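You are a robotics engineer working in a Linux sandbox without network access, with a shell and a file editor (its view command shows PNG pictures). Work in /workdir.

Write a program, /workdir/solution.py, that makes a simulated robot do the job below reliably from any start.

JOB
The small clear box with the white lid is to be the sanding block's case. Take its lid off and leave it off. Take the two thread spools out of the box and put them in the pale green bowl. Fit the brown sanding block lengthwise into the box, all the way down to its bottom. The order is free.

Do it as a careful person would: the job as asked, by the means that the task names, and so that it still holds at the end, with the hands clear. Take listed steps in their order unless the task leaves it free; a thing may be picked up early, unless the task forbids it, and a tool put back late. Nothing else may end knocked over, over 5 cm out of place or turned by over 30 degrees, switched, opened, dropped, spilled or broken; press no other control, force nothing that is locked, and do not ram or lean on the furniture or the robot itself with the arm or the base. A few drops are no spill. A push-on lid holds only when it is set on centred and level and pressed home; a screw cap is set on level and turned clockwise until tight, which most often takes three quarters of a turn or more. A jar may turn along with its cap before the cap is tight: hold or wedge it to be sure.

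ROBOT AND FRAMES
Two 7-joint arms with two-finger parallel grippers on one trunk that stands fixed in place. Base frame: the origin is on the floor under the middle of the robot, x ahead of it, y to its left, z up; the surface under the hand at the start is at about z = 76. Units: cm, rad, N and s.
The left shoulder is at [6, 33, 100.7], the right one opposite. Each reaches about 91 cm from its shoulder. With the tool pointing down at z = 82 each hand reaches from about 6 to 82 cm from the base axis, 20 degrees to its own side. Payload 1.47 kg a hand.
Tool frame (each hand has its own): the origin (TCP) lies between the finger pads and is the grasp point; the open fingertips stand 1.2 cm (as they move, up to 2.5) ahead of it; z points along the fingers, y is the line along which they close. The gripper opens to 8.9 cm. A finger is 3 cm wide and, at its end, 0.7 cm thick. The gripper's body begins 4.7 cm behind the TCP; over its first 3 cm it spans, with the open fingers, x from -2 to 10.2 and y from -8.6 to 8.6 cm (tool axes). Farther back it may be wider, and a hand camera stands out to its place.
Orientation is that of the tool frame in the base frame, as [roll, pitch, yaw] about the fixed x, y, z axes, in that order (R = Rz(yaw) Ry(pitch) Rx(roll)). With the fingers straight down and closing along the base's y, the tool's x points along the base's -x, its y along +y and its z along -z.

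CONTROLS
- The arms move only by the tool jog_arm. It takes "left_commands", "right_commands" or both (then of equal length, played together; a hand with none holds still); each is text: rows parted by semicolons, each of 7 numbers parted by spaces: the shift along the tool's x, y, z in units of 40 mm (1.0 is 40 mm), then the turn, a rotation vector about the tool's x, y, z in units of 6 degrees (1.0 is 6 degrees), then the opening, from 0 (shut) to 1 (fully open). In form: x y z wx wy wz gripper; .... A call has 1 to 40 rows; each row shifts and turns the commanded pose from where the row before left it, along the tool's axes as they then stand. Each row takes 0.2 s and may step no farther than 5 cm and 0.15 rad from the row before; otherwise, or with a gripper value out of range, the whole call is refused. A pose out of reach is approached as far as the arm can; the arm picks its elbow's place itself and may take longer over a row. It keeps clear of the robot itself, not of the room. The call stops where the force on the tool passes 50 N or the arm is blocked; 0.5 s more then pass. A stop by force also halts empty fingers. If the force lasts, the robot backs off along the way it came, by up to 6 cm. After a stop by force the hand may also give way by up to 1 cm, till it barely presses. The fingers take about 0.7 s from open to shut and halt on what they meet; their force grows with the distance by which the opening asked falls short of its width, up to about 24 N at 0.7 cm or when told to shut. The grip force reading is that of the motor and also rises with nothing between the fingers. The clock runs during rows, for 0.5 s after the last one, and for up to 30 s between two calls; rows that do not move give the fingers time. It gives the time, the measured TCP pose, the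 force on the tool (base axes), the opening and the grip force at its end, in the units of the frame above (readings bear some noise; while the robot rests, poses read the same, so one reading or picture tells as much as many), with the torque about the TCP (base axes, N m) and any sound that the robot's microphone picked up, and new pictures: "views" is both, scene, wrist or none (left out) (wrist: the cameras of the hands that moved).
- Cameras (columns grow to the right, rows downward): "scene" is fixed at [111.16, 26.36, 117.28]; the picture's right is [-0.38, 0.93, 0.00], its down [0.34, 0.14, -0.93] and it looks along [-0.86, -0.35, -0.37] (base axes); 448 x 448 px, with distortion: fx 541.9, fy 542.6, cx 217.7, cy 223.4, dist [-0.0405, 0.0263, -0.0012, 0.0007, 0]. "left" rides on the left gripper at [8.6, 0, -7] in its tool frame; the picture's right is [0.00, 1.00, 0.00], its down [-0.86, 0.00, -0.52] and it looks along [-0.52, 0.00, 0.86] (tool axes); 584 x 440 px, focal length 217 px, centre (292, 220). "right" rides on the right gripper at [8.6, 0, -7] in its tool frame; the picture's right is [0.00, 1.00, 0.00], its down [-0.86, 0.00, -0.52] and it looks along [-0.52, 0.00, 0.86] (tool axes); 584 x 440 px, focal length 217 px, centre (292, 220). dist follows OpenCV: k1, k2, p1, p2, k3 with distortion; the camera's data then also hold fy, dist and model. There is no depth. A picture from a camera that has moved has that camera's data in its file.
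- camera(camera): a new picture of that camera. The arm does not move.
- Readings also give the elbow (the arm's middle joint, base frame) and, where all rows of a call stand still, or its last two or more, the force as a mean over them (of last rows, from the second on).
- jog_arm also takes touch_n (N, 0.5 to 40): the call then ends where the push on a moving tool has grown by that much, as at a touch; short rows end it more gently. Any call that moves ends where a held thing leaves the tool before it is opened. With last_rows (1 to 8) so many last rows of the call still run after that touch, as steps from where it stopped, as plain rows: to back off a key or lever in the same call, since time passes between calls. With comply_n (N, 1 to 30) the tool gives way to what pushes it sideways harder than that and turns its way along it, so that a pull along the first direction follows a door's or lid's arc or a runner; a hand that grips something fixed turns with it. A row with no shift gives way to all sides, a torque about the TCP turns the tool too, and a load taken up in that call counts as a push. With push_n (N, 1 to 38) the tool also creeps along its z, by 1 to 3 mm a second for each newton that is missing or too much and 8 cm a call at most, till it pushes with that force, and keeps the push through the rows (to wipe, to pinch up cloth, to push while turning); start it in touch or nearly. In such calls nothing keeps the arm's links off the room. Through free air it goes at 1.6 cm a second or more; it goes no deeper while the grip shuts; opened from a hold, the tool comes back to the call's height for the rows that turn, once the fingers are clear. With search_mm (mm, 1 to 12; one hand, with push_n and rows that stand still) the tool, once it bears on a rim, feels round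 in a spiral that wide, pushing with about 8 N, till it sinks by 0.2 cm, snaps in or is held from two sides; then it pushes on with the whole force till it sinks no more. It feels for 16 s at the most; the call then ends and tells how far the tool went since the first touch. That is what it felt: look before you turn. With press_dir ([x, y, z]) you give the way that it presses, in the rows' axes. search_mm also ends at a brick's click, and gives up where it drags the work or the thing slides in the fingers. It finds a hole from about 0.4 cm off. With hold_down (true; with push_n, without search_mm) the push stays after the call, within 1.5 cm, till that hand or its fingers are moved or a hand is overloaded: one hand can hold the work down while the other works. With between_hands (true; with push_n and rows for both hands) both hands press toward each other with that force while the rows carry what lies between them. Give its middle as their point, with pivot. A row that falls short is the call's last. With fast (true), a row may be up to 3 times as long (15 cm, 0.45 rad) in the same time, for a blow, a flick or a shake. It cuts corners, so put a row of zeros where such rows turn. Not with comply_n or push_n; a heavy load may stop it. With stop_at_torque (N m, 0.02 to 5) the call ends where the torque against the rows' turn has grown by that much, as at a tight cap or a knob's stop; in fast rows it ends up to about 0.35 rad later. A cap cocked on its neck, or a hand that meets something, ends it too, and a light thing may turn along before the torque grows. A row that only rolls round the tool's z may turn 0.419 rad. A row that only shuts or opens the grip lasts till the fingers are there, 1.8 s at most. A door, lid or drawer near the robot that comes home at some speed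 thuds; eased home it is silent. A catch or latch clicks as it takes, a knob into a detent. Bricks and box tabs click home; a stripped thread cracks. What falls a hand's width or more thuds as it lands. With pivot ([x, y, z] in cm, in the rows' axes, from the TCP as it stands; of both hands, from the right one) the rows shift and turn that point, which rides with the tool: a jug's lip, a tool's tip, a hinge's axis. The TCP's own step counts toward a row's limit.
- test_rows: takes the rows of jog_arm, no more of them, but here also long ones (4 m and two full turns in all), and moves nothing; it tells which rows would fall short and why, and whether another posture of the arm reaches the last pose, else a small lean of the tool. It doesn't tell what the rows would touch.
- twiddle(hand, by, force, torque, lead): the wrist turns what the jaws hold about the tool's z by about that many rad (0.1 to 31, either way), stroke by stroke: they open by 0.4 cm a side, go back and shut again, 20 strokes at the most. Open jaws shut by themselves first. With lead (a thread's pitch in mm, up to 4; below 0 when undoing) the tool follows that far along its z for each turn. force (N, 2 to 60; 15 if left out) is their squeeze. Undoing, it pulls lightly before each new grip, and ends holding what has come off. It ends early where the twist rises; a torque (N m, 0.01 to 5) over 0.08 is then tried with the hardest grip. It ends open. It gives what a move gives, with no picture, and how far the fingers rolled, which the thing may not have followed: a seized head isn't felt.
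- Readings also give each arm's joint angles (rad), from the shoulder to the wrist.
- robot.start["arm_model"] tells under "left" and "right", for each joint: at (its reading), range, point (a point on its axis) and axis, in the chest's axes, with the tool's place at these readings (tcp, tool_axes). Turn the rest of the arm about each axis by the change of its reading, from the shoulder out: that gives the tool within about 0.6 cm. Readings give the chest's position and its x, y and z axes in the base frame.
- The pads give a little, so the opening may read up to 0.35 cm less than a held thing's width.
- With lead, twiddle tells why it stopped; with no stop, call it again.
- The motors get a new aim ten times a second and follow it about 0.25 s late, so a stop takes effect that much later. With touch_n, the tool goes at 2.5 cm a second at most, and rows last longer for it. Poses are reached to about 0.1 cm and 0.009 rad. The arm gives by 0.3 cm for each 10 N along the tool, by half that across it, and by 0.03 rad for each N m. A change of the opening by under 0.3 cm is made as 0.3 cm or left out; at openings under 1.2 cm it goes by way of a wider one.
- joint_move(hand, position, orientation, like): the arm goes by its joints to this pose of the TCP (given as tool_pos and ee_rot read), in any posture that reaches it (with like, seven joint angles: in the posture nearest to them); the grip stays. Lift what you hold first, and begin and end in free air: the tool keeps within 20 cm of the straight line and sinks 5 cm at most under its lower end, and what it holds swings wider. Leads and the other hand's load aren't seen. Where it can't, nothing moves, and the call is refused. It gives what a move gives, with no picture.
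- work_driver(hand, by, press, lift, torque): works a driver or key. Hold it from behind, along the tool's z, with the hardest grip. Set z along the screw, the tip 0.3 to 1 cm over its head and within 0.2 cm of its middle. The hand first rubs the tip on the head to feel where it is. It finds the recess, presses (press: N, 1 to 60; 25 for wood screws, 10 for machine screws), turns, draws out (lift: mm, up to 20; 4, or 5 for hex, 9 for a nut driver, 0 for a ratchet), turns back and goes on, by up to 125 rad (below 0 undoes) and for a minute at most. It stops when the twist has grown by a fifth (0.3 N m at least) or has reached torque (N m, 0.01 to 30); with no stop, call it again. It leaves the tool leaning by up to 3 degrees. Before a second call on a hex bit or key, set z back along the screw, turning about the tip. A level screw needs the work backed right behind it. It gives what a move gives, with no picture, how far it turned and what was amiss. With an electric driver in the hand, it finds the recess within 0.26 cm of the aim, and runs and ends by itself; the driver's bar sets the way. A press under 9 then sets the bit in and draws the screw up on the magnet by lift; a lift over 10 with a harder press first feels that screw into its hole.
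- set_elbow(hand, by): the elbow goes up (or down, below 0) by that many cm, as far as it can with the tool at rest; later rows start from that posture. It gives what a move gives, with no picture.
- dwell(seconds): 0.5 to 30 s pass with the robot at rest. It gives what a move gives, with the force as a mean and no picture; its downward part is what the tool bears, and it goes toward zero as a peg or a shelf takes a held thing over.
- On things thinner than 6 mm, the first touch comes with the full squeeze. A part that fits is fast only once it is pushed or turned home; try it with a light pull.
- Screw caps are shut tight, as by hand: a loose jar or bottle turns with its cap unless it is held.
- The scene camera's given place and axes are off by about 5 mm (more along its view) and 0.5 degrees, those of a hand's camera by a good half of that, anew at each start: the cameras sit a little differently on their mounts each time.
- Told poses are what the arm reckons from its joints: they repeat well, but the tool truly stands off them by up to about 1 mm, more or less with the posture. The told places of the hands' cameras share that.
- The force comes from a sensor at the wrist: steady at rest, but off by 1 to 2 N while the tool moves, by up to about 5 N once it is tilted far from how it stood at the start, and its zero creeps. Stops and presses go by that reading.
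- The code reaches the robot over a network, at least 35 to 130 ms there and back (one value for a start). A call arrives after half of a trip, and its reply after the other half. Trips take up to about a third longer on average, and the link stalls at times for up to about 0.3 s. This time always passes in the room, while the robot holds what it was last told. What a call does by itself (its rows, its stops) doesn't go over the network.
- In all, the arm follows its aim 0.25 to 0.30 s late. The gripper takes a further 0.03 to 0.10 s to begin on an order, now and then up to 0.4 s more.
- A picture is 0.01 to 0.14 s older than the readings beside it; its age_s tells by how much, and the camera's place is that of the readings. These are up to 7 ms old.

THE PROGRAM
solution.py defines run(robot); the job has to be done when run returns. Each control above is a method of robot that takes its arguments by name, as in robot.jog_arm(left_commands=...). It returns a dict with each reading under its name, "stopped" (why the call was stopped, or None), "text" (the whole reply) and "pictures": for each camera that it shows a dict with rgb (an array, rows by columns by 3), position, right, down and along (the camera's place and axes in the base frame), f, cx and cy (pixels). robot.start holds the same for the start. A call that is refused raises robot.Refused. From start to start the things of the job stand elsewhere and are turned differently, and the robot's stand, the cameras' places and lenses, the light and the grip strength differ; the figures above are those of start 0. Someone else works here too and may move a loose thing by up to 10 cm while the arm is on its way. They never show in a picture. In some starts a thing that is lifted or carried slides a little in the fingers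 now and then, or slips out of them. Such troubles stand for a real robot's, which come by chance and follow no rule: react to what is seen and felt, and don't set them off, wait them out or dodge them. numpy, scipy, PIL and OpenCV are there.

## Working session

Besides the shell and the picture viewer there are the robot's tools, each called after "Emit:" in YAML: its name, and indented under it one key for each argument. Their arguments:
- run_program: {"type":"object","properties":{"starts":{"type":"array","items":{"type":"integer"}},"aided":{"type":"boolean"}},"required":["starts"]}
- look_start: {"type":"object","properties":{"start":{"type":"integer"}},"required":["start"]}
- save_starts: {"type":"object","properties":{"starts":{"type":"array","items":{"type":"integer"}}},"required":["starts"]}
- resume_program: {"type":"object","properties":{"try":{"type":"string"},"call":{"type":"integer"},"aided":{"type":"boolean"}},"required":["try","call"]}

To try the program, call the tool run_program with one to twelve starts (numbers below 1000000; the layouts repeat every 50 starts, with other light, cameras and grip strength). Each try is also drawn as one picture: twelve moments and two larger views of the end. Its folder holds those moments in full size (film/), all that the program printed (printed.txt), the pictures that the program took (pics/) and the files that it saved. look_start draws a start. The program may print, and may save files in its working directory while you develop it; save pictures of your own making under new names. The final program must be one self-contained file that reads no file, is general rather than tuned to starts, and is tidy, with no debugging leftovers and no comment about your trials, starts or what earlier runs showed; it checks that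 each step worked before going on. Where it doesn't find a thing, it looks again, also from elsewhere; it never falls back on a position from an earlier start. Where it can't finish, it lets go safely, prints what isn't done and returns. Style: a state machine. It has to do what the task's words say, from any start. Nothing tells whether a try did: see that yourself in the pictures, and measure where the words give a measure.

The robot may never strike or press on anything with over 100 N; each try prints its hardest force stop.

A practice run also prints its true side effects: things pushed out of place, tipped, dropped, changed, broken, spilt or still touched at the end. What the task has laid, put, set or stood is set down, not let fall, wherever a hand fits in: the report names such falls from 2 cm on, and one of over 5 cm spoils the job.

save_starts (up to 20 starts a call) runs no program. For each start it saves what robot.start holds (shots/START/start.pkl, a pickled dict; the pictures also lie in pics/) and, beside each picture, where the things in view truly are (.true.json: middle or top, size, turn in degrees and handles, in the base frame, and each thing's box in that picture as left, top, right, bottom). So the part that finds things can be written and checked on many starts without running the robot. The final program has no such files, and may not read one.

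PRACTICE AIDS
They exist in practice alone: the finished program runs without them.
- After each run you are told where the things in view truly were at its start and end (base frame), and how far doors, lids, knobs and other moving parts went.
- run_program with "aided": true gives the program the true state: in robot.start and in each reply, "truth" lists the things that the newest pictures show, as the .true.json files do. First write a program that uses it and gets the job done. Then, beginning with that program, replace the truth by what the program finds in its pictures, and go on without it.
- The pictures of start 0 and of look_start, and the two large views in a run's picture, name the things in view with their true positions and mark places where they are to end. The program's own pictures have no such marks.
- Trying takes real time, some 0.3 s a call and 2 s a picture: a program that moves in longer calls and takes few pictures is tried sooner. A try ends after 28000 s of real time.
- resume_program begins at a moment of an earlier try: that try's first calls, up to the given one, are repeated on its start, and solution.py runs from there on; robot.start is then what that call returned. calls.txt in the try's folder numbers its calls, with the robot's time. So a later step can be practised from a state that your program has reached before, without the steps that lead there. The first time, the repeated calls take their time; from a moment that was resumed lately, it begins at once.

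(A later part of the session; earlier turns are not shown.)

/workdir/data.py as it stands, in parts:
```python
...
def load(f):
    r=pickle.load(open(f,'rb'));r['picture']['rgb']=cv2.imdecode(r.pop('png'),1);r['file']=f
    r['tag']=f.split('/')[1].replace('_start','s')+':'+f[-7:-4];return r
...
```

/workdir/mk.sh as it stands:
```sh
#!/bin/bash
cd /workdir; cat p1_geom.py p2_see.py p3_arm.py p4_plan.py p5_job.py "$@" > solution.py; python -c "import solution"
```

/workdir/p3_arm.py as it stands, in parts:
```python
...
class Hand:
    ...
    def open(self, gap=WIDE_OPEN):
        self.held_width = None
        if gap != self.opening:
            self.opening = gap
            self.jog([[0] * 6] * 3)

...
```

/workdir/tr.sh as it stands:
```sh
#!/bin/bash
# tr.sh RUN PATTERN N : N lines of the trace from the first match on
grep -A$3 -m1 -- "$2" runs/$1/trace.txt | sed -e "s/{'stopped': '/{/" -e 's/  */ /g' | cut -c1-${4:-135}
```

Emit:
run_program:
  starts: [86,88,89]
  aided: true

```text
start 86: the program ran to its end; ended at 281 s after 156 calls; force stops 0; side effects: none; picture: runs/041_start86/film.png
truly, at the start (base frame, cm): notions box middle [53.0, -15.0, 79.0], turned 0.0 degrees; thread spool middle [50.0, -15.0, 78.5], turned -90.0 degrees; bead bowl middle [46.3, 19.8, 78.6], turned 176.0 degrees; thread spool middle [56.0, -15.0, 78.5], turned -90.0 degrees; sanding block middle [48.5, -1.6, 77.5], turned 141.0 degrees; lid middle [53.0, -15.0, 81.9], turned 0.0 degrees; spring clamp middle [64.3, 20.5, 76.5], turned -75.0 degrees; fifth clamp jaw middle [65.5, 21.2, 76.5], turned to -0.0 degrees (shut 0.0, open 34.0); spring clamp middle [66.3, 27.0, 76.5], turned -24.0 degrees; fourth clamp jaw middle [66.5, 28.3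, 76.5], turned to -0.0 degrees (shut 0.0, open 34.0); spring clamp middle [65.6, 32.3, 76.5], turned 22.0 degrees; third clamp jaw middle [64.8, 33.4, 76.5], turned to -0.0 degrees (shut 0.0, open 34.0); spring clamp middle [66.2, 37.9, 76.5], turned -12.0 degrees; glue stick middle [72.3, -34.9, 77.4], slid to 0.0 (shut 0.0, open 6.0); second clamp jaw middle [66.2, 39.3, 76.5], turned to -0.0 degrees (shut 0.0, open 34.0); spring clamp middle [66.0, 42.8, 76.5], turned 10.0 degrees
truly, at the end (base frame, cm): notions box middle [53.5, -14.9, 79.0], turned 0.0 degrees; thread spool middle [44.8, 20.1, 78.5], turned -19.0 degrees; bead bowl middle [46.4, 19.8, 78.6], turned 176.0 degrees; thread spool middle [48.3, 19.6, 78.5], turned -97.0 degrees; sanding block middle [53.5, -14.9, 78.6], turned -180.0 degrees; lid middle [53.7, -33.9, 77.8], turned 0.0 degrees; spring clamp middle [66.2, 37.9, 76.5], turned -12.0 degrees; third clamp jaw middle [64.8, 33.4, 76.5], turned to -0.0 degrees (shut 0.0, open 34.0); spring clamp middle [65.6, 32.3, 76.5], turned 22.0 degrees; fourth clamp jaw middle [66.5, 28.3, 76.5], turned to -0.0 degrees (shut 0.0, open 34.0); spring clamp middle [66.3, 27.0, 76.5], turned -24.0 degrees; glue stick middle [72.3, -34.9, 77.4], slid to 0.0 (shut 0.0, open 6.0)
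truly, parts that move: fifth clamp jaw turns from 0 (shut) to 34 (open) degrees: -0 at the start, -0 to -0 on the way, -0 at the end; fourth clamp jaw turns from 0 (shut) to 34 (open) degrees: -0 at the start, -0 to -0 on the way, -0 at the end; third clamp jaw turns from 0 (shut) to 34 (open) degrees: -0 at the start, -0 to -0 on the way, -0 at the end; glue stick slides from 0 (shut) to 60 (open) mm: 0 at the start, 0 to 0 on the way, 0 at the end; second clamp jaw turns from 0 (shut) to 34 (open) degrees: -0 at the start, -0 to -0 on the way, -0 at the end; first clamp jaw turns from 0 (shut) to 34 (open) degrees: -0 at the start, -0 to -0 on the way, -0 at the end
shallow 1.2 lean 30 n21
held n21 3.4 -0.1 -3.8 y-0 l-30 s0 -> None
n22 FIT_BLOCK: the block has slid in the fingers
aside block direct
shallow 0.6 lean 30 n26
held n26 3.3 -0.0 -3.7 y0 l-30 s0 -> 2.7 -0.0 -4.8 y-0 l-39 s0
Done: the lid off the box; both spools in the bowl; the block down in the box
looks 33 cpu 11 press [0.5, 1.2, 0.51]

start 88: the program ran to its end; ended at 322 s after 179 calls; force stops 0; side effects: none; picture: runs/041_start88/film.png
truly, at the start (base frame, cm): notions box middle [63.0, -10.0, 79.0], turned 0.0 degrees; thread spool middle [60.0, -10.0, 78.5], turned -90.0 degrees; bead bowl middle [63.3, 30.6, 78.6], turned 29.0 degrees; thread spool middle [66.0, -10.0, 78.5], turned -90.0 degrees; sanding block middle [57.0, 7.2, 77.5], turned 138.0 degrees; lid middle [63.0, -10.0, 81.9], turned 0.0 degrees; spring clamp middle [74.3, 25.5, 76.5], turned -75.0 degrees; fifth clamp jaw middle [75.5, 26.1, 76.5], turned to -0.0 degrees (shut 0.0, open 34.0)
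truly, at the end (base frame, cm): notions box middle [63.4, -9.8, 79.0], turned 0.0 degrees; thread spool middle [61.8, 30.6, 78.5], turned 178.0 degrees; bead bowl middle [63.3, 30.6, 78.6], turned 29.0 degrees; thread spool middle [65.3, 30.6, 78.5], turned -93.0 degrees; sanding block middle [63.5, -9.8, 78.6], turned -180.0 degrees; lid middle [63.8, -27.9, 77.8], turned 0.0 degrees
truly, parts that move: fifth clamp jaw turns from 0 (shut) to 34 (open) degrees: -0 at the start, -0 to -0 on the way, -0 at the end; first clamp jaw turns from 0 (shut) to 34 (open) degrees: -0 at the start, -0 to -0 on the way, -0 at the end; third clamp jaw turns from 0 (shut) to 34 (open) degrees: -0 at the start, -0 to -0 on the way, -0 at the end; fourth clamp jaw turns from 0 (shut) to 34 (open) degrees: -0 at the start, -0 to -0 on the way, -0 at the end; second clamp jaw turns from 0 (shut) to 34 (open) degrees: -0 at the start, -0 to -0 on the way, -0 at the end; glue stick slides from 0 (shut) to 60 (open) mm: 0 at the start, 0 to 0 on the way, 0 at the end
shallow 1.2 lean 30 n21
held n21 3.3 -0.0 -3.6 y-0 l-30 s0 -> None
n22 FIT_BLOCK: the block has slid in the fingers
aside block direct
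shallow 0.6 lean 30 n26
held n26 3.4 0.0 -3.7 y0 l-30 s0 -> None
n27 FIT_BLOCK: the block has slid in the fingers
aside block direct
Done: the lid off the box; both spools in the bowl; the block down in the box
looks 38 cpu 12 press [0.56, 1.26, 0.53]

start 89: the program ran to its end; ended at 333 s after 189 calls; force stops 0; side effects: bead bowl was pushed out of place; picture: runs/041_start89/film.png
truly, at the start (base frame, cm): notions box middle [63.0, -10.0, 79.0], turned 0.0 degrees; thread spool middle [60.0, -10.0, 78.5], turned -90.0 degrees; bead bowl middle [57.2, 18.0, 78.6], turned 80.0 degrees; thread spool middle [66.0, -10.0, 78.5], turned -90.0 degrees; sanding block middle [75.6, 12.0, 77.5], turned 165.0 degrees; lid middle [63.0, -10.0, 81.9], turned 0.0 degrees; glue stick middle [82.3, -29.9, 77.4], slid to 0.0 (shut 0.0, open 6.0); spring clamp middle [74.3, 25.5, 76.5], turned -75.0 degrees; fifth clamp jaw middle [75.5, 26.1, 76.5], turned to -0.0 degrees (shut 0.0, open 34.0)
truly, at the end (base frame, cm): notions box middle [63.4, -9.9, 79.0], turned 1.0 degrees; thread spool middle [50.2, 19.3, 78.5], turned -15.0 degrees; bead bowl middle [51.4, 19.0, 78.6], turned 81.0 degrees; thread spool middle [52.9, 18.8, 78.5], turned -23.0 degrees; sanding block middle [63.5, -9.8, 78.6], turned 1.0 degrees; lid middle [64.0, -29.9, 77.8], turned 0.0 degrees; first clamp jaw middle [75.4, 49.1, 76.5], turned to -0.0 degrees (shut 0.0, open 34.0)
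truly, parts that move: glue stick slides from 0 (shut) to 60 (open) mm: 0 at the start, 0 to 0 on the way, 0 at the end; fifth clamp jaw turns from 0 (shut) to 34 (open) degrees: -0 at the start, -0 to -0 on the way, -0 at the end; first clamp jaw turns from 0 (shut) to 34 (open) degrees: -0 at the start, -0 to -0 on the way, -0 at the end; third clamp jaw turns from 0 (shut) to 34 (open) degrees: -0 at the start, -0 to -0 on the way, -0 at the end; fourth clamp jaw turns from 0 (shut) to 34 (open) degrees: -0 at the start, -0 to -0 on the way, -0 at the end; second clamp jaw turns from 0 (shut) to 34 (open) degrees: -0 at the start, -0 to -0 on the way, -0 at the end
! see n14 PICK_SPOOL green: 64.4 -10.1 78.5 y0 l0 s0 | ([62.3, -10.2, 78.5], -89.0, 0)
moved 3.5 see n15 PICK_SPOOL green: 60.9 -10.2 78.5 y0 l0 s0 | ([60.9, -10.3, 78.5], -89.0, 0)
shallow 1.2 lean 45 n23
n23 PICK_BLOCK: the left hand fell short of its goal
shallow 0.6 lean 45 n29
held n29 2.6 -0.0 -4.7 y0 l-45 s0 -> None
n30 FIT_BLOCK: the block has slid in the fingers
aside block direct
n30 SET_ASIDE: the left hand lost what it held
Done: the lid off the box; both spools in the bowl; the block down in the box
looks 43 cpu 16 press [0.47, 1.21, 0.47]
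```

```bash
cd /workdir && cat > when.py <<'E'
import pickle,sys,glob,numpy as np
run,name=sys.argv[1:3];last=None
for f in sorted(glob.glob(f'runs/{run}/look*.pkl')):
    r=pickle.load(open(f,'rb'))
    c=[o['centre'] for o in r['truth'] if name in o['name']]
    if c and (last is None or len(c)!=len(last) or np.abs(np.subtract(c,last)).max()>0.4): print(f[-7:-4],r['state'],c);last=c
E
python when.py 041_start89 bowl; ./tr.sh 041_start89 'see n22' 3 170;  ./tr.sh 041_start86 '^SET_ASIDE' 9 110; ./tr.sh 041_start89 'see n13' 12 130
```

```text
000 SURVEY [[57.2, 18.0, 78.6]]
023 SURVEY [[51.4, 19.0, 78.6]]
 see n22 PICK_BLOCK block: 75.5 12.0 77.5 y-15 l-0 s0 | ([75.6, 12.0, 77.5], 165.0, 0)
 194.3 l [70.76 13.62 82.25] -13 68 -2 F [0.8, -0.3, 33.9] gap 7.79 {'left hand out of reach, approached as far as the arm can': 'row 5 (row 5: joint 5 at its end (1 is a
 195.1 l [70.71 13.55 82.27] -14 68 -2 F [1.7, 0.3, 34.4] gap 7.79 {'left hand out of reach, approached as far as the arm can': 'row 1 (row 1: joint 5 at its end (1 is at
 195.9 l [70.67 13.46 82.29] -14 68 -2 F [2.9, 1.5, 36.0] gap 7.79 {'left hand out of reach, approached as far as the arm can': 'row 1 (row 1: joint 5 at its end (1 is at
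SET_ASIDE 178s n22 right [44.95 1.33 78.98] -39 30 0 7.800000000000001 -1.6
 179.4 r [44.19 1.85 93.56] -39 60 0 F [-0.3, -0.7, -0.9] gap 6.19 
 182.5 r [55.2 6.16 93.61] 0 30 0 F [-0.6, 0.1, -1.7] gap 6.19 
 191.1 r [55. 6.31 82.35] 0 31 -0 F [-1.5, 0.3, 3.4] gap 6.19 10 
 192.3 r [55.2 6.16 81.5 ] -0 30 0 F [-1.5, 0.3, 3.4] gap 6.19 10 
 193.5 r [55.25 6.11 80.33] -0 30 0 F [-1.4, 0.4, 3.7] gap 6.19 4 
 195.3 r [55.14 6. 79.82] -0 30 0 F [-0.6, -0.3, 0.2] gap 6.19 3 {stopped in row 6 (right hand): the force on 
 196.7 r [55.1 5.91 79.75] -0 29 -0 F [-0.5, 0.2, -1.2] gap 7.51 
 198.7 r [53.62 5.9 82.34] -0 29 -0 F [-0.6, 0.2, -1.3] gap 7.51 
 200.3 r [53.59 5.92 89.04] -0 29 -0 F [-0.6, 0.4, -1.5] gap 7.51 
 see n13 CHECK_SPOOLS bowl: 57.2 17.9 76.0 y0 l0 s0 | ([57.2, 18.0, 78.6], 80.0, 0)
 see n13 CHECK_SPOOLS yellow: 55.8 18.2 78.5 y0 l0 s0 | ([55.9, 18.3, 78.5], -16.0, 0)
PICK_SPOOL 126s n14
 129.4 l [ 39.9 49.94 104.02] 0 0 0 F [-0.1, -0.5, -0.1] gap 3.73 
 133.8 r [ 64.94 -10.14 89.1 ] 0 10 0 F [0.2, 0.2, -0.3] gap 4.12 
 134.8 r [ 65.02 -10.02 86.45] 1 10 0 F [0.8, 0.6, 0.4] gap 4.12 
 see n14 PICK_SPOOL green: 64.4 -10.1 78.5 y0 l0 s0 | ([62.3, -10.2, 78.5], -89.0, 0)
 136.6 r [ 64.96 -10.05 89.04] 1 10 0 F [-0.1, 0.4, 0.1] gap 4.12 
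 139.8 r [64.39 -9.06 88.92] -89 10 -0 F [0.2, 0.1, -0.3] gap 4.12 
 141.6 r [64.3 -8.99 86.53] -89 10 -0 F [0.3, 0.4, -0.1] gap 4.12 
 see n15 PICK_SPOOL green: 60.9 -10.2 78.5 y0 l0 s0 | ([60.9, -10.3, 78.5], -89.0, 0)
 143.4 r [64.29 -9.01 88.93] -89 10 -0 F [-0.1, 0.2, -0.6] gap 4.12 
 147.0 r [ 39.85 -49.88 103.96] -0 0 0 F [0.4, 0.7, -0.6] gap 4.12 
```

```bash
cd /workdir && ./mk.sh dev.py && mkdir -p keep && cp p[1-5]_*.py keep/
```

```text
(no output)
```

Emit:
run_program:
  starts: [100,101,102,103,104,105,106,107,108,109,29,81]
  aided: true

```text
start 100: the program ran to its end; ended at 290 s after 154 calls; force stops 0; side effects: none; picture: runs/042_start100/film.png
truly, at the start (base frame, cm): notions box middle [58.0, -10.0, 79.0], turned 0.0 degrees; thread spool middle [55.0, -10.0, 78.5], turned -90.0 degrees; bead bowl middle [50.2, 15.9, 78.6], turned 18.0 degrees; thread spool middle [61.0, -10.0, 78.5], turned -90.0 degrees; sanding block middle [63.9, 9.4, 77.5], turned 77.0 degrees; lid middle [58.0, -10.0, 81.9], turned 0.0 degrees; spring clamp middle [69.3, 25.5, 76.5], turned -75.0 degrees; fifth clamp jaw middle [70.5, 26.2, 76.5], turned to -0.0 degrees (shut 0.0, open 34.0); spring clamp middle [71.3, 32.0, 76.5], turned -24.0 degrees; fourth clamp jaw middle [71.5, 33.3, 76.5], turned to -0.0 degrees (shut 0.0, open 34.0); spring clamp middle [70.6, 37.3, 76.5], turned 22.0 degrees; third clamp jaw middle [69.8, 38.4, 76.5], turned to -0.0 degrees (shut 0.0, open 34.0)
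truly, at the end (base frame, cm): notions box middle [58.2, -9.8, 79.0], turned 1.0 degrees; thread spool middle [48.8, 16.3, 78.5], turned -111.0 degrees; bead bowl middle [50.2, 15.9, 78.6], turned 18.0 degrees; thread spool middle [52.1, 15.5, 78.5], turned -102.0 degrees; sanding block middle [58.3, -9.8, 78.6], turned 1.0 degrees; lid middle [58.2, -29.9, 77.8], turned -1.0 degrees; first clamp jaw middle [70.4, 49.1, 76.5], turned to -0.0 degrees (shut 0.0, open 34.0); spring clamp middle [71.0, 47.8, 76.5], turned 10.0 degrees; spring clamp middle [71.2, 42.9, 76.5], turned -12.0 degrees; second clamp jaw middle [71.1, 44.3, 76.5], turned to -0.0 degrees (shut 0.0, open 34.0); third clamp jaw middle [69.8, 38.4, 76.5], turned to -0.0 degrees (shut 0.0, open 34.0); spring clamp middle [70.6, 37.3, 76.5], turned 22.0 degrees
truly, parts that move: fifth clamp jaw turns from 0 (shut) to 34 (open) degrees: -0 at the start, -0 to -0 on the way, -0 at the end; fourth clamp jaw turns from 0 (shut) to 34 (open) degrees: -0 at the start, -0 to -0 on the way, -0 at the end; third clamp jaw turns from 0 (shut) to 34 (open) degrees: -0 at the start, -0 to -0 on the way, -0 at the end; first clamp jaw turns from 0 (shut) to 34 (open) degrees: -0 at the start, -0 to -0 on the way, -0 at the end; second clamp jaw turns from 0 (shut) to 34 (open) degrees: -0 at the start, -0 to -0 on the way, -0 at the end; glue stick slides from 0 (shut) to 60 (open) mm: 0 at the start, 0 to 0 on the way, 0 at the end
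held n21 3.4 0.0 -3.7 y-0 l-30 s0 -> None
n22 FIT_BLOCK: the block has slid in the fingers
aside block direct
Done: the lid off the box; both spools in the bowl; the block down in the box
looks 33 cpu 12 press [0.46, 1.2, 0.44]

start 101: the program ran to its end; ended at 237 s after 130 calls; force stops 0; side effects: none; picture: runs/042_start101/film.png
truly, at the start (base frame, cm): notions box middle [53.0, -10.0, 79.0], turned 0.0 degrees; thread spool middle [50.0, -10.0, 78.5], turned -90.0 degrees; bead bowl middle [47.3, 28.4, 78.6], turned 44.0 degrees; thread spool middle [56.0, -10.0, 78.5], turned -90.0 degrees; sanding block middle [54.2, 6.2, 77.5], turned 23.0 degrees; lid middle [53.0, -10.0, 81.9], turned 0.0 degrees; glue stick middle [72.3, -29.9, 77.4], slid to 0.0 (shut 0.0, open 6.0); spring clamp middle [64.3, 25.5, 76.5], turned -75.0 degrees
truly, at the end (base frame, cm): notions box middle [53.4, -10.2, 79.0], turned 0.0 degrees; thread spool middle [45.6, 28.5, 78.5], turned -105.0 degrees; bead bowl middle [47.3, 28.4, 78.6], turned 44.0 degrees; thread spool middle [49.2, 28.2, 78.5], turned -97.0 degrees; sanding block middle [53.5, -10.2, 78.6], turned 0.0 degrees; lid middle [53.9, -29.9, 77.8], turned 0.0 degrees; third clamp jaw middle [64.8, 38.4, 76.5], turned to -0.0 degrees (shut 0.0, open 34.0); spring clamp middle [65.6, 37.3, 76.5], turned 22.0 degrees; spring clamp middle [66.3, 32.0, 76.5], turned -24.0 degrees; spring clamp middle [64.3, 25.5, 76.5], turned -75.0 degrees; fifth clamp jaw middle [65.5, 26.2, 76.5], turned to -0.0 degrees (shut 0.0, open 34.0)
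truly, parts that move: glue stick slides from 0 (shut) to 60 (open) mm: 0 at the start, 0 to 0 on the way, 0 at the end; first clamp jaw turns from 0 (shut) to 34 (open) degrees: -0 at the start, -0 to -0 on the way, -0 at the end; second clamp jaw turns from 0 (shut) to 34 (open) degrees: -0 at the start, -0 to -0 on the way, -0 at the end; third clamp jaw turns from 0 (shut) to 34 (open) degrees: -0 at the start, -0 to -0 on the way, -0 at the end; fourth clamp jaw turns from 0 (shut) to 34 (open) degrees: -0 at the start, -0 to -0 on the way, -0 at the end; fifth clamp jaw turns from 0 (shut) to 34 (open) degrees: -0 at the start, -0 to -0 on the way, -0 at the end
Done: the lid off the box; both spools in the bowl; the block down in the box
looks 28 cpu 11 press [0.59, 1.33, 0.62]

start 102: the program ran to its end; ended at 246 s after 132 calls; force stops 0; side effects: none; picture: runs/042_start102/film.png
truly, at the start (base frame, cm): notions box middle [63.0, -10.0, 79.0], turned 0.0 degrees; thread spool middle [60.0, -10.0, 78.5], turned -90.0 degrees; bead bowl middle [53.9, 5.8, 78.6], turned 153.0 degrees; thread spool middle [66.0, -10.0, 78.5], turned -90.0 degrees; sanding block middle [61.3, 27.4, 77.5], turned -22.0 degrees; lid middle [63.0, -10.0, 81.9], turned 0.0 degrees; spring clamp middle [74.3, 25.5, 76.5], turned -75.0 degrees; fifth clamp jaw middle [75.5, 26.1, 76.5], turned to -0.0 degrees (shut 0.0, open 34.0); spring clamp middle [76.3, 32.0, 76.5], turned -24.0 degrees; fourth clamp jaw middle [76.5, 33.3, 76.5], turned to -0.0 degrees (shut 0.0, open 34.0); spring clamp middle [75.6, 37.3, 76.5], turned 22.0 degrees; third clamp jaw middle [74.8, 38.4, 76.5], turned to -0.0 degrees (shut 0.0, open 34.0)
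truly, at the end (base frame, cm): notions box middle [63.3, -10.3, 79.0], turned 1.0 degrees; thread spool middle [52.7, 4.6, 78.5], turned 39.0 degrees; bead bowl middle [53.9, 5.8, 78.6], turned 153.0 degrees; thread spool middle [55.4, 6.9, 78.5], turned -45.0 degrees; sanding block middle [63.2, -10.3, 78.6], turned 1.0 degrees; lid middle [63.9, -29.9, 77.8], turned 0.0 degrees
truly, parts that move: fifth clamp jaw turns from 0 (shut) to 34 (open) degrees: -0 at the start, -0 to -0 on the way, -0 at the end; fourth clamp jaw turns from 0 (shut) to 34 (open) degrees: -0 at the start, -0 to -0 on the way, -0 at the end; third clamp jaw turns from 0 (shut) to 34 (open) degrees: -0 at the start, -0 to -0 on the way, -0 at the end; first clamp jaw turns from 0 (shut) to 34 (open) degrees: -0 at the start, -0 to -0 on the way, -0 at the end; second clamp jaw turns from 0 (shut) to 34 (open) degrees: -0 at the start, -0 to -0 on the way, -0 at the end; glue stick slides from 0 (shut) to 60 (open) mm: 0 at the start, 0 to 0 on the way, 0 at the end
Done: the lid off the box; both spools in the bowl; the block down in the box
looks 28 cpu 11 press [0.1, 0.93, 0.09]

start 103: the program ran to its end; ended at 236 s after 130 calls; force stops 0; side effects: none; picture: runs/042_start103/film.png
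truly, at the start (base frame, cm): notions box middle [53.0, -10.0, 79.0], turned 0.0 degrees; thread spool middle [50.0, -10.0, 78.5], turned -90.0 degrees; bead bowl middle [48.9, 34.8, 78.6], turned -20.0 degrees; thread spool middle [56.0, -10.0, 78.5], turned -90.0 degrees; sanding block middle [63.7, 2.2, 77.5], turned -50.0 degrees; lid middle [53.0, -10.0, 81.9], turned 0.0 degrees; spring clamp middle [64.3, 25.5, 76.5], turned -75.0 degrees; fifth clamp jaw middle [65.5, 26.2, 76.5], turned to -0.0 degrees (shut 0.0, open 34.0); spring clamp middle [66.3, 32.0, 76.5], turned -24.0 degrees; fourth clamp jaw middle [66.5, 33.3, 76.5], turned to -0.0 degrees (shut 0.0, open 34.0); glue stick middle [72.3, -29.9, 77.4], slid to 0.0 (shut 0.0, open 6.0); spring clamp middle [65.6, 37.3, 76.5], turned 22.0 degrees; third clamp jaw middle [64.8, 38.4, 76.5], turned to -0.0 degrees (shut 0.0, open 34.0)
truly, at the end (base frame, cm): notions box middle [53.3, -10.3, 79.0], turned 0.0 degrees; bead bowl middle [48.9, 34.8, 78.6], turned -20.0 degrees; sanding block middle [53.4, -10.3, 78.6], turned 0.0 degrees; lid middle [53.9, -29.9, 77.8], turned 0.0 degrees; first clamp jaw middle [65.4, 49.1, 76.5], turned to -0.0 degrees (shut 0.0, open 34.0); spring clamp middle [66.0, 47.8, 76.5], turned 10.0 degrees; second clamp jaw middle [66.2, 44.3, 76.5], turned to -0.0 degrees (shut 0.0, open 34.0); spring clamp middle [66.2, 42.9, 76.5], turned -12.0 degrees; third clamp jaw middle [64.8, 38.4, 76.5], turned to -0.0 degrees (shut 0.0, open 34.0); spring clamp middle [65.6, 37.3, 76.5], turned 22.0 degrees; fourth clamp jaw middle [66.5, 33.3, 76.5], turned to -0.0 degrees (shut 0.0, open 34.0); spring clamp middle [66.3, 32.0, 76.5], turned -24.0 degrees; spring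 clamp middle [64.3, 25.5, 76.5], turned -75.0 degrees; fifth clamp jaw middle [65.5, 26.2, 76.5], turned to -0.0 degrees (shut 0.0, open 34.0)
truly, parts that move: fifth clamp jaw turns from 0 (shut) to 34 (open) degrees: -0 at the start, -0 to -0 on the way, -0 at the end; fourth clamp jaw turns from 0 (shut) to 34 (open) degrees: -0 at the start, -0 to -0 on the way, -0 at the end; glue stick slides from 0 (shut) to 60 (open) mm: 0 at the start, 0 to 0 on the way, 0 at the end; third clamp jaw turns from 0 (shut) to 34 (open) degrees: -0 at the start, -0 to -0 on the way, -0 at the end; first clamp jaw turns from 0 (shut) to 34 (open) degrees: -0 at the start, -0 to -0 on the way, -0 at the end; second clamp jaw turns from 0 (shut) to 34 (open) degrees: -0 at the start, -0 to -0 on the way, -0 at the end
Done: the lid off the box; both spools in the bowl; the block down in the box
looks 28 cpu 11 press [0.56, 1.26, 0.52]

start 104: the program ran to its end; ended at 259 s after 132 calls; force stops 0; side effects: none; picture: runs/042_start104/film.png
truly, at the start (base frame, cm): notions box middle [63.0, -10.0, 79.0], turned 0.0 degrees; thread spool middle [60.0, -10.0, 78.5], turned -90.0 degrees; bead bowl middle [57.5, 23.5, 78.6], turned 18.0 degrees; thread spool middle [66.0, -10.0, 78.5], turned -90.0 degrees; sanding block middle [71.1, 14.9, 77.5], turned 75.0 degrees; lid middle [63.0, -10.0, 81.9], turned 0.0 degrees; glue stick middle [82.3, -29.9, 77.4], slid to 0.0 (shut 0.0, open 6.0); glue gun middle [93.6, -33.2, 77.4], turned 6.0 degrees; glue gun trigger middle [91.6, -32.7, 77.4], turned to -0.0 degrees (shut 0.0, open 17.0)
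truly, at the end (base frame, cm): notions box middle [63.2, -10.2, 79.0], turned 0.0 degrees; thread spool middle [55.8, 23.8, 78.5], turned 170.0 degrees; bead bowl middle [57.5, 23.5, 78.6], turned 18.0 degrees; thread spool middle [59.3, 24.2, 78.5], turned -146.0 degrees; sanding block middle [63.2, -10.2, 78.6], turned 0.0 degrees; lid middle [63.7, -29.8, 77.8], turned 0.0 degrees
truly, parts that move: glue stick slides from 0 (shut) to 60 (open) mm: 0 at the start, 0 to 0 on the way, 0 at the end; glue gun trigger turns from 0 (shut) to 17 (open) degrees: -0 at the start, -0 to -0 on the way, -0 at the end; third clamp jaw turns from 0 (shut) to 34 (open) degrees: -0 at the start, -0 to -0 on the way, -0 at the end; fourth clamp jaw turns from 0 (shut) to 34 (open) degrees: -0 at the start, -0 to -0 on the way, -0 at the end; second clamp jaw turns from 0 (shut) to 34 (open) degrees: -0 at the start, -0 to -0 on the way, -0 at the end; first clamp jaw turns from 0 (shut) to 34 (open) degrees: -0 at the start, -0 to -0 on the way, -0 at the end; fifth clamp jaw turns from 0 (shut) to 34 (open) degrees: -0 at the start, -0 to -0 on the way, -0 at the end; glue gun switch slides from 0 (shut) to 6 (open) mm: -0 at the start, -0 to -0 on the way, -0 at the end
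Done: the lid off the box; both spools in the bowl; the block down in the box
looks 28 cpu 11 press [0.05, 0.87, 0.02]

start 105: the program ran to its end; ended at 238 s after 130 calls; force stops 0; side effects: none; picture: runs/042_start105/film.png
truly, at the start (base frame, cm): notions box middle [58.0, -5.0, 79.0], turned 0.0 degrees; thread spool middle [55.0, -5.0, 78.5], turned -90.0 degrees; bead bowl middle [58.7, 32.6, 78.6], turned -4.0 degrees; thread spool middle [61.0, -5.0, 78.5], turned -90.0 degrees; sanding block middle [55.3, 13.8, 77.5], turned 75.0 degrees; lid middle [58.0, -5.0, 81.9], turned 0.0 degrees; glue stick middle [77.3, -24.9, 77.4], slid to 0.0 (shut 0.0, open 6.0)
truly, at the end (base frame, cm): notions box middle [58.3, -5.4, 79.0], turned 1.0 degrees; thread spool middle [57.3, 32.6, 78.5], turned -1.0 degrees; bead bowl middle [58.8, 32.6, 78.6], turned -4.0 degrees; thread spool middle [60.8, 32.7, 78.5], turned -91.0 degrees; sanding block middle [58.4, -5.4, 78.6], turned 1.0 degrees; lid middle [57.8, -23.8, 77.8], turned 0.0 degrees; spring clamp middle [69.3, 30.5, 76.5], turned -75.0 degrees
truly, parts that move: glue stick slides from 0 (shut) to 60 (open) mm: 0 at the start, 0 to 0 on the way, 0 at the end; third clamp jaw turns from 0 (shut) to 34 (open) degrees: -0 at the start, -0 to -0 on the way, -0 at the end; first clamp jaw turns from 0 (shut) to 34 (open) degrees: -0 at the start, -0 to -0 on the way, -0 at the end; second clamp jaw turns from 0 (shut) to 34 (open) degrees: -0 at the start, -0 to -0 on the way, -0 at the end; fourth clamp jaw turns from 0 (shut) to 34 (open) degrees: -0 at the start, -0 to -0 on the way, -0 at the end; fifth clamp jaw turns from 0 (shut) to 34 (open) degrees: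 -0 at the start, -0 to -0 on the way, -0 at the end
Done: the lid off the box; both spools in the bowl; the block down in the box
looks 28 cpu 11 press [0.31, 1.07, 0.32]

start 106: the program ran to its end; ended at 249 s after 141 calls; force stops 0; side effects: none; picture: runs/042_start106/film.png
truly, at the start (base frame, cm): notions box middle [58.0, -10.0, 79.0], turned 0.0 degrees; thread spool middle [55.0, -10.0, 78.5], turned -90.0 degrees; bead bowl middle [46.7, 12.3, 78.6], turned 123.0 degrees; thread spool middle [61.0, -10.0, 78.5], turned -90.0 degrees; sanding block middle [65.9, 6.3, 77.5], turned 178.0 degrees; lid middle [58.0, -10.0, 81.9], turned 0.0 degrees; spring clamp middle [69.3, 25.5, 76.5], turned -75.0 degrees; fifth clamp jaw middle [70.5, 26.1, 76.5], turned to -0.0 degrees (shut 0.0, open 34.0); spring clamp middle [71.3, 32.0, 76.5], turned -24.0 degrees; fourth clamp jaw middle [71.5, 33.3, 76.5], turned to -0.0 degrees (shut 0.0, open 34.0)
truly, at the end (base frame, cm): notions box middle [58.3, -9.9, 79.0], turned 0.0 degrees; thread spool middle [45.4, 12.9, 78.5], turned -27.0 degrees; bead bowl middle [46.7, 12.3, 78.6], turned 123.0 degrees; thread spool middle [48.5, 12.1, 78.5], turned -102.0 degrees; sanding block middle [58.4, -9.9, 78.6], turned -180.0 degrees; lid middle [57.7, -27.7, 77.8], turned -1.0 degrees
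truly, parts that move: fifth clamp jaw turns from 0 (shut) to 34 (open) degrees: -0 at the start, -0 to -0 on the way, -0 at the end; fourth clamp jaw turns from 0 (shut) to 34 (open) degrees: -0 at the start, -0 to -0 on the way, -0 at the end; first clamp jaw turns from 0 (shut) to 34 (open) degrees: -0 at the start, -0 to -0 on the way, -0 at the end; second clamp jaw turns from 0 (shut) to 34 (open) degrees: -0 at the start, -0 to -0 on the way, -0 at the end; third clamp jaw turns from 0 (shut) to 34 (open) degrees: -0 at the start, -0 to -0 on the way, -0 at the end; glue stick slides from 0 (shut) to 60 (open) mm: 0 at the start, 0 to 0 on the way, 0 at the end
moved 9.9 see n20 PICK_BLOCK block: 65.4 16.2 77.5 y-2 l-0 s0 | ([65.4, 16.1, 77.5], 178.0, 0)
moved 9.9 see n21 PICK_BLOCK block: 65.4 16.2 77.5 y-2 l-0 s0 | ([65.4, 16.1, 77.5], 178.0, 0)
Done: the lid off the box; both spools in the bowl; the block down in the box
looks 31 cpu 12 press [0.56, 1.28, 0.53]

start 107: the program ran to its end; ended at 239 s after 136 calls; force stops 0; side effects: none; picture: runs/042_start107/film.png
truly, at the start (base frame, cm): notions box middle [53.0, -15.0, 79.0], turned 0.0 degrees; thread spool middle [50.0, -15.0, 78.5], turned -90.0 degrees; bead bowl middle [43.2, 17.9, 78.6], turned 175.0 degrees; thread spool middle [56.0, -15.0, 78.5], turned -90.0 degrees; sanding block middle [68.2, 4.3, 77.5], turned -85.0 degrees; lid middle [53.0, -15.0, 81.9], turned 0.0 degrees; spring clamp middle [64.3, 20.5, 76.5], turned -75.0 degrees; fifth clamp jaw middle [65.5, 21.2, 76.5], turned to -0.0 degrees (shut 0.0, open 34.0); glue stick middle [72.3, -34.9, 77.4], slid to 0.0 (shut 0.0, open 6.0)
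truly, at the end (base frame, cm): notions box middle [53.6, -15.0, 79.0], turned 0.0 degrees; thread spool middle [41.8, 18.3, 78.5], turned -22.0 degrees; bead bowl middle [43.2, 17.9, 78.6], turned 175.0 degrees; thread spool middle [45.1, 17.7, 78.5], turned -97.0 degrees; sanding block middle [53.5, -15.0, 78.6], turned 0.0 degrees; lid middle [53.5, -33.9, 77.8], turned 0.0 degrees; first clamp jaw middle [65.4, 44.1, 76.5], turned to -0.0 degrees (shut 0.0, open 34.0); spring clamp middle [66.0, 42.8, 76.5], turned 10.0 degrees; second clamp jaw middle [66.2, 39.3, 76.5], turned to -0.0 degrees (shut 0.0, open 34.0); spring clamp middle [66.2, 37.9, 76.5], turned -12.0 degrees; third clamp jaw middle [64.8, 33.4, 76.5], turned to -0.0 degrees (shut 0.0, open 34.0); spring clamp middle [65.6, 32.3, 76.5], turned 22.0 degrees; wire wreath ring middle [73.0, 58.0, 76.7], turned -78.0 degrees; fourth clamp jaw middle [66.5, 28.3, 76.5], turned to -0.0 degrees (shut 0.0, open 34.0); spring clamp middle [66.3, 27.0, 76.5], turned -24.0 degrees
truly, parts that move: fifth clamp jaw turns from 0 (shut) to 34 (open) degrees: -0 at the start, -0 to -0 on the way, -0 at the end; glue stick slides from 0 (shut) to 60 (open) mm: 0 at the start, 0 to 0 on the way, 0 at the end; first clamp jaw turns from 0 (shut) to 34 (open) degrees: -0 at the start, -0 to -0 on the way, -0 at the end; second clamp jaw turns from 0 (shut) to 34 (open) degrees: -0 at the start, -0 to -0 on the way, -0 at the end; third clamp jaw turns from 0 (shut) to 34 (open) degrees: -0 at the start, -0 to -0 on the way, -0 at the end; fourth clamp jaw turns from 0 (shut) to 34 (open) degrees: -0 at the start, -0 to -0 on the way, -0 at the end
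! see n23 FIT_BLOCK box: None | ([53.2, -15.1, 79.0], 0.0, 0)
Done: the lid off the box; both spools in the bowl; the block down in the box
looks 31 cpu 11 press [0.56, 1.18, 0.45]

start 108: the program ran to its end; ended at 250 s after 133 calls; force stops 0; side effects: none; picture: runs/042_start108/film.png
truly, at the start (base frame, cm): notions box middle [63.0, -10.0, 79.0], turned 0.0 degrees; thread spool middle [60.0, -10.0, 78.5], turned -90.0 degrees; bead bowl middle [56.6, 5.3, 78.6], turned 31.0 degrees; thread spool middle [66.0, -10.0, 78.5], turned -90.0 degrees; sanding block middle [75.6, 6.3, 77.5], turned 110.0 degrees; lid middle [63.0, -10.0, 81.9], turned 0.0 degrees; glue stick middle [82.3, -29.9, 77.4], slid to 0.0 (shut 0.0, open 6.0); spring clamp middle [74.3, 25.5, 76.5], turned -75.0 degrees; fifth clamp jaw middle [75.5, 26.1, 76.5], turned to -0.0 degrees (shut 0.0, open 34.0)
truly, at the end (base frame, cm): notions box middle [63.3, -10.1, 79.0], turned 0.0 degrees; thread spool middle [55.3, 4.5, 78.5], turned -54.0 degrees; bead bowl middle [56.6, 5.3, 78.6], turned 31.0 degrees; thread spool middle [58.1, 6.5, 78.5], turned -53.0 degrees; sanding block middle [63.3, -10.1, 78.6], turned 180.0 degrees; lid middle [64.0, -29.9, 77.8], turned 0.0 degrees
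truly, parts that move: glue stick slides from 0 (shut) to 60 (open) mm: 0 at the start, 0 to 0 on the way, 0 at the end; fifth clamp jaw turns from 0 (shut) to 34 (open) degrees: -0 at the start, -0 to -0 on the way, -0 at the end; first clamp jaw turns from 0 (shut) to 34 (open) degrees: -0 at the start, -0 to -0 on the way, -0 at the end; third clamp jaw turns from 0 (shut) to 34 (open) degrees: -0 at the start, -0 to -0 on the way, -0 at the end; fourth clamp jaw turns from 0 (shut) to 34 (open) degrees: -0 at the start, -0 to -0 on the way, -0 at the end; second clamp jaw turns from 0 (shut) to 34 (open) degrees: -0 at the start, -0 to -0 on the way, -0 at the end
Done: the lid off the box; both spools in the bowl; the block down in the box
looks 28 cpu 11 press [0.51, 1.22, 0.45]

start 109: the program ran to its end; ended at 242 s after 129 calls; force stops 0; side effects: none; picture: runs/042_start109/film.png
truly, at the start (base frame, cm): notions box middle [63.0, -10.0, 79.0], turned 0.0 degrees; thread spool middle [60.0, -10.0, 78.5], turned -90.0 degrees; bead bowl middle [54.2, 31.5, 78.6], turned -121.0 degrees; thread spool middle [66.0, -10.0, 78.5], turned -90.0 degrees; sanding block middle [61.4, 2.0, 77.5], turned 4.0 degrees; lid middle [63.0, -10.0, 81.9], turned 0.0 degrees
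truly, at the end (base frame, cm): notions box middle [63.2, -10.2, 79.0], turned 0.0 degrees; thread spool middle [52.8, 31.5, 78.5], turned -91.0 degrees; bead bowl middle [54.2, 31.5, 78.6], turned -121.0 degrees; thread spool middle [56.2, 31.5, 78.5], turned -12.0 degrees; sanding block middle [63.2, -10.2, 78.6], turned 0.0 degrees; lid middle [63.9, -27.9, 77.8], turned 0.0 degrees
truly, parts that move: first clamp jaw turns from 0 (shut) to 34 (open) degrees: -0 at the start, -0 to -0 on the way, -0 at the end; third clamp jaw turns from 0 (shut) to 34 (open) degrees: -0 at the start, -0 to -0 on the way, -0 at the end; fourth clamp jaw turns from 0 (shut) to 34 (open) degrees: -0 at the start, -0 to -0 on the way, -0 at the end; second clamp jaw turns from 0 (shut) to 34 (open) degrees: -0 at the start, -0 to -0 on the way, -0 at the end; fifth clamp jaw turns from 0 (shut) to 34 (open) degrees: -0 at the start, -0 to -0 on the way, -0 at the end; glue stick slides from 0 (shut) to 60 (open) mm: 0 at the start, 0 to 0 on the way, 0 at the end
Done: the lid off the box; both spools in the bowl; the block down in the box
looks 28 cpu 10 press [0.5, 1.21, 0.45]

start 29: the program ran to its end; ended at 282 s after 158 calls; force stops 0; side effects: none; picture: runs/042_start29/film.png
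truly, at the start (base frame, cm): notions box middle [58.0, -10.0, 79.0], turned 0.0 degrees; thread spool middle [55.0, -10.0, 78.5], turned -90.0 degrees; bead bowl middle [49.8, 29.8, 78.6], turned 110.0 degrees; thread spool middle [61.0, -10.0, 78.5], turned -90.0 degrees; sanding block middle [53.6, 13.7, 77.5], turned 149.0 degrees; lid middle [58.0, -10.0, 81.9], turned 0.0 degrees; spring clamp middle [69.3, 25.5, 76.5], turned -75.0 degrees; fifth clamp jaw middle [70.5, 26.1, 76.5], turned to -0.0 degrees (shut 0.0, open 34.0)
truly, at the end (base frame, cm): notions box middle [58.6, -9.6, 79.0], turned 0.0 degrees; thread spool middle [48.4, 29.9, 78.5], turned 175.0 degrees; bead bowl middle [49.8, 29.8, 78.6], turned 110.0 degrees; thread spool middle [51.7, 29.5, 78.5], turned -95.0 degrees; sanding block middle [58.7, -9.6, 78.6], turned 180.0 degrees; lid middle [58.0, -27.4, 77.8], turned 0.0 degrees; spring clamp middle [71.0, 47.8, 76.5], turned 10.0 degrees; spring clamp middle [71.2, 42.9, 76.5], turned -12.0 degrees; second clamp jaw middle [71.2, 44.3, 76.5], turned to -0.0 degrees (shut 0.0, open 34.0); third clamp jaw middle [69.8, 38.4, 76.5], turned to -0.0 degrees (shut 0.0, open 34.0); spring clamp middle [70.6, 37.3, 76.5], turned 22.0 degrees; sponge middle [71.0, -67.5, 77.6]
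truly, parts that move: fifth clamp jaw turns from 0 (shut) to 34 (open) degrees: -0 at the start, -0 to -0 on the way, -0 at the end; first clamp jaw turns from 0 (shut) to 34 (open) degrees: -0 at the start, -0 to -0 on the way, -0 at the end; second clamp jaw turns from 0 (shut) to 34 (open) degrees: -0 at the start, -0 to -0 on the way, -0 at the end; third clamp jaw turns from 0 (shut) to 34 (open) degrees: -0 at the start, -0 to -0 on the way, -0 at the end; fourth clamp jaw turns from 0 (shut) to 34 (open) degrees: -0 at the start, -0 to -0 on the way, -0 at the end; glue stick slides from 0 (shut) to 60 (open) mm: 0 at the start, 0 to 0 on the way, 0 at the end; glue gun switch slides from 0 (shut) to 6 (open) mm: -0 at the start, -0 to -0 on the way, -0 at the end
n21 PICK_BLOCK: the right hand lost what it held
! see n29 FIT_BLOCK box: None | ([58.1, -9.9, 79.0], 0.0, 0)
! see n32 FIT_BLOCK box: None | ([58.1, -9.9, 79.0], 0.0, 0)
Done: the lid off the box; both spools in the bowl; the block down in the box
looks 37 cpu 13 press [0.7, 1.39, 0.65]

start 81: the program ran to its end; ended at 327 s after 173 calls; force stops 0; side effects: none; picture: runs/042_start81/film.png
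truly, at the start (base frame, cm): notions box middle [63.0, -15.0, 79.0], turned 0.0 degrees; thread spool middle [60.0, -15.0, 78.5], turned -90.0 degrees; bead bowl middle [52.5, 23.3, 78.6], turned -67.0 degrees; thread spool middle [66.0, -15.0, 78.5], turned -90.0 degrees; sanding block middle [67.0, -2.5, 77.5], turned -114.0 degrees; lid middle [63.0, -15.0, 81.9], turned 0.0 degrees
truly, at the end (base frame, cm): notions box middle [63.3, -15.2, 79.0], turned -1.0 degrees; thread spool middle [54.4, 25.0, 77.8], turned -131.0 degrees; bead bowl middle [53.6, 24.2, 78.6], turned -67.0 degrees; thread spool middle [52.6, 23.0, 78.5], turned -39.0 degrees; sanding block middle [63.2, -15.2, 78.6], turned 179.0 degrees; lid middle [61.8, -33.6, 77.8], turned 1.0 degrees
truly, parts that move: third clamp jaw turns from 0 (shut) to 34 (open) degrees: -0 at the start, -0 to -0 on the way, -0 at the end; second clamp jaw turns from 0 (shut) to 34 (open) degrees: -0 at the start, -0 to -0 on the way, -0 at the end; first clamp jaw turns from 0 (shut) to 34 (open) degrees: -0 at the start, -0 to -0 on the way, -0 at the end; fourth clamp jaw turns from 0 (shut) to 34 (open) degrees: -0 at the start, -0 to -0 on the way, -0 at the end; fifth clamp jaw turns from 0 (shut) to 34 (open) degrees: -0 at the start, -0 to -0 on the way, -0 at the end; glue stick slides from 0 (shut) to 60 (open) mm: 0 at the start, 0 to 0 on the way, 0 at the end; glue gun trigger turns from 0 (shut) to 17 (open) degrees: -0 at the start, -0 to -0 on the way, -0 at the end; glue gun switch slides from 0 (shut) to 6 (open) mm: -0 at the start, -0 to -0 on the way, -0 at the end
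n8 PARK_LID: the right hand lost what it held
n13 PUT_SPOOL: the right hand lost what it held
Done: the lid off the box; both spools in the bowl; the block down in the box
looks 38 cpu 18 press [0.1, 0.93, 0.07]
```

```bash
cd /workdir && ./mk.sh && wc -l solution.py && (python -m pyflakes solution.py 2>&1 | head); awk 'length > 100 {print FILENAME": "FNR": "length": "$0}' p[1-5]_[gsapj][eor l]*.py | cut -c1-170; python - <<'E'
import ast,re,collections
s=open('solution.py').read()
t=ast.parse(s)
names=set()
for n in ast.walk(t):
    if isinstance(n,(ast.FunctionDef,ast.ClassDef)): names.add(n.name)
    if isinstance(n,ast.Name) and isinstance(n.ctx,ast.Store): names.add(n.id)
    if isinstance(n,ast.Attribute) and isinstance(n.ctx,ast.Store): names.add(n.attr)
    if isinstance(n,ast.alias): names.add(n.asname or n.name)
print([n for n in names if len(re.findall(r'\b'+n+r'\b',s))<2])
for f in ast.walk(t):
    if isinstance(f,ast.FunctionDef):
        st={n.id for n in ast.walk(f) if isinstance(n,ast.Name) and isinstance(n.ctx,ast.Store)}|{a.arg for a in f.args.args}
        ld={n.id for n in ast.walk(f) if isinstance(n,ast.Name) and isinstance(n.ctx,ast.Load)}
        if st-ld-{'_','self'}: print(f.name,st-ld)
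E
python when.py 042_start103 spool | tail -2
```

```text
1597 solution.py
python3.13: No module named pyflakes
['put_spool', 'seat_block', 'set_aside', '__mul__', 'recover', 'fit_block', 'check_lid', 'pick_lid', 'pull_lid', 'check_block', 'pick_block', 'pick_spool', 'drag_clear', 'SIDE', 'hold_box', 'prepare', 'calibrate', 'park_lid', 'survey', 'check_spools']
016 PUT_SPOOL [[47.5, 34.7, 78.5], [50.8, 34.7, 85.9]]
017 CHECK_SPOOLS [[47.5, 34.7, 78.5], [50.9, 34.9, 78.5]]awk: fatal: cannot open file `p[1-5]_[gsapj][eor' for reading: No such file or directory
```

```bash
cd /workdir && awk 'length > 100 {print FILENAME": "FNR": "$0}' p1_geom.py p2_see.py p3_arm.py p4_plan.py p5_job.py
```

```text
p2_see.py: 56:         self.eye = np.asarray(picture['position']) + (hand.turn @ sight.camera_error if sight else 0)
p2_see.py: 136:         solid = np.max([self.likeness(colour) for colour in ('white', 'pale green', 'brown')], axis=0)
p4_plan.py: 161:                                                    (0, -10, 10, -20, 20), (0, -0.9, 0.9), (1.6, 0.9)):
p4_plan.py: 191:             cost += (crowding(clearance(things, pose.world(hand_points(grasp.opening)), name, 'bowl'))
p5_job.py: 127:             pose = Pose.at(place.pos[0] - back, place.pos[1] + aside, TABLE + height, lean=back + 11)
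p5_job.py: 235:         return {'lid': State.CHECK_LID, 'block': State.CHECK_BLOCK}.get(self.target, State.CHECK_SPOOLS)
p5_job.py: 449:         in_line = abs(inside.pos[0]) < 3 and abs(inside.pos[1]) < 1.5 and abs(inside.turn[1, 1]) > 0.96
```

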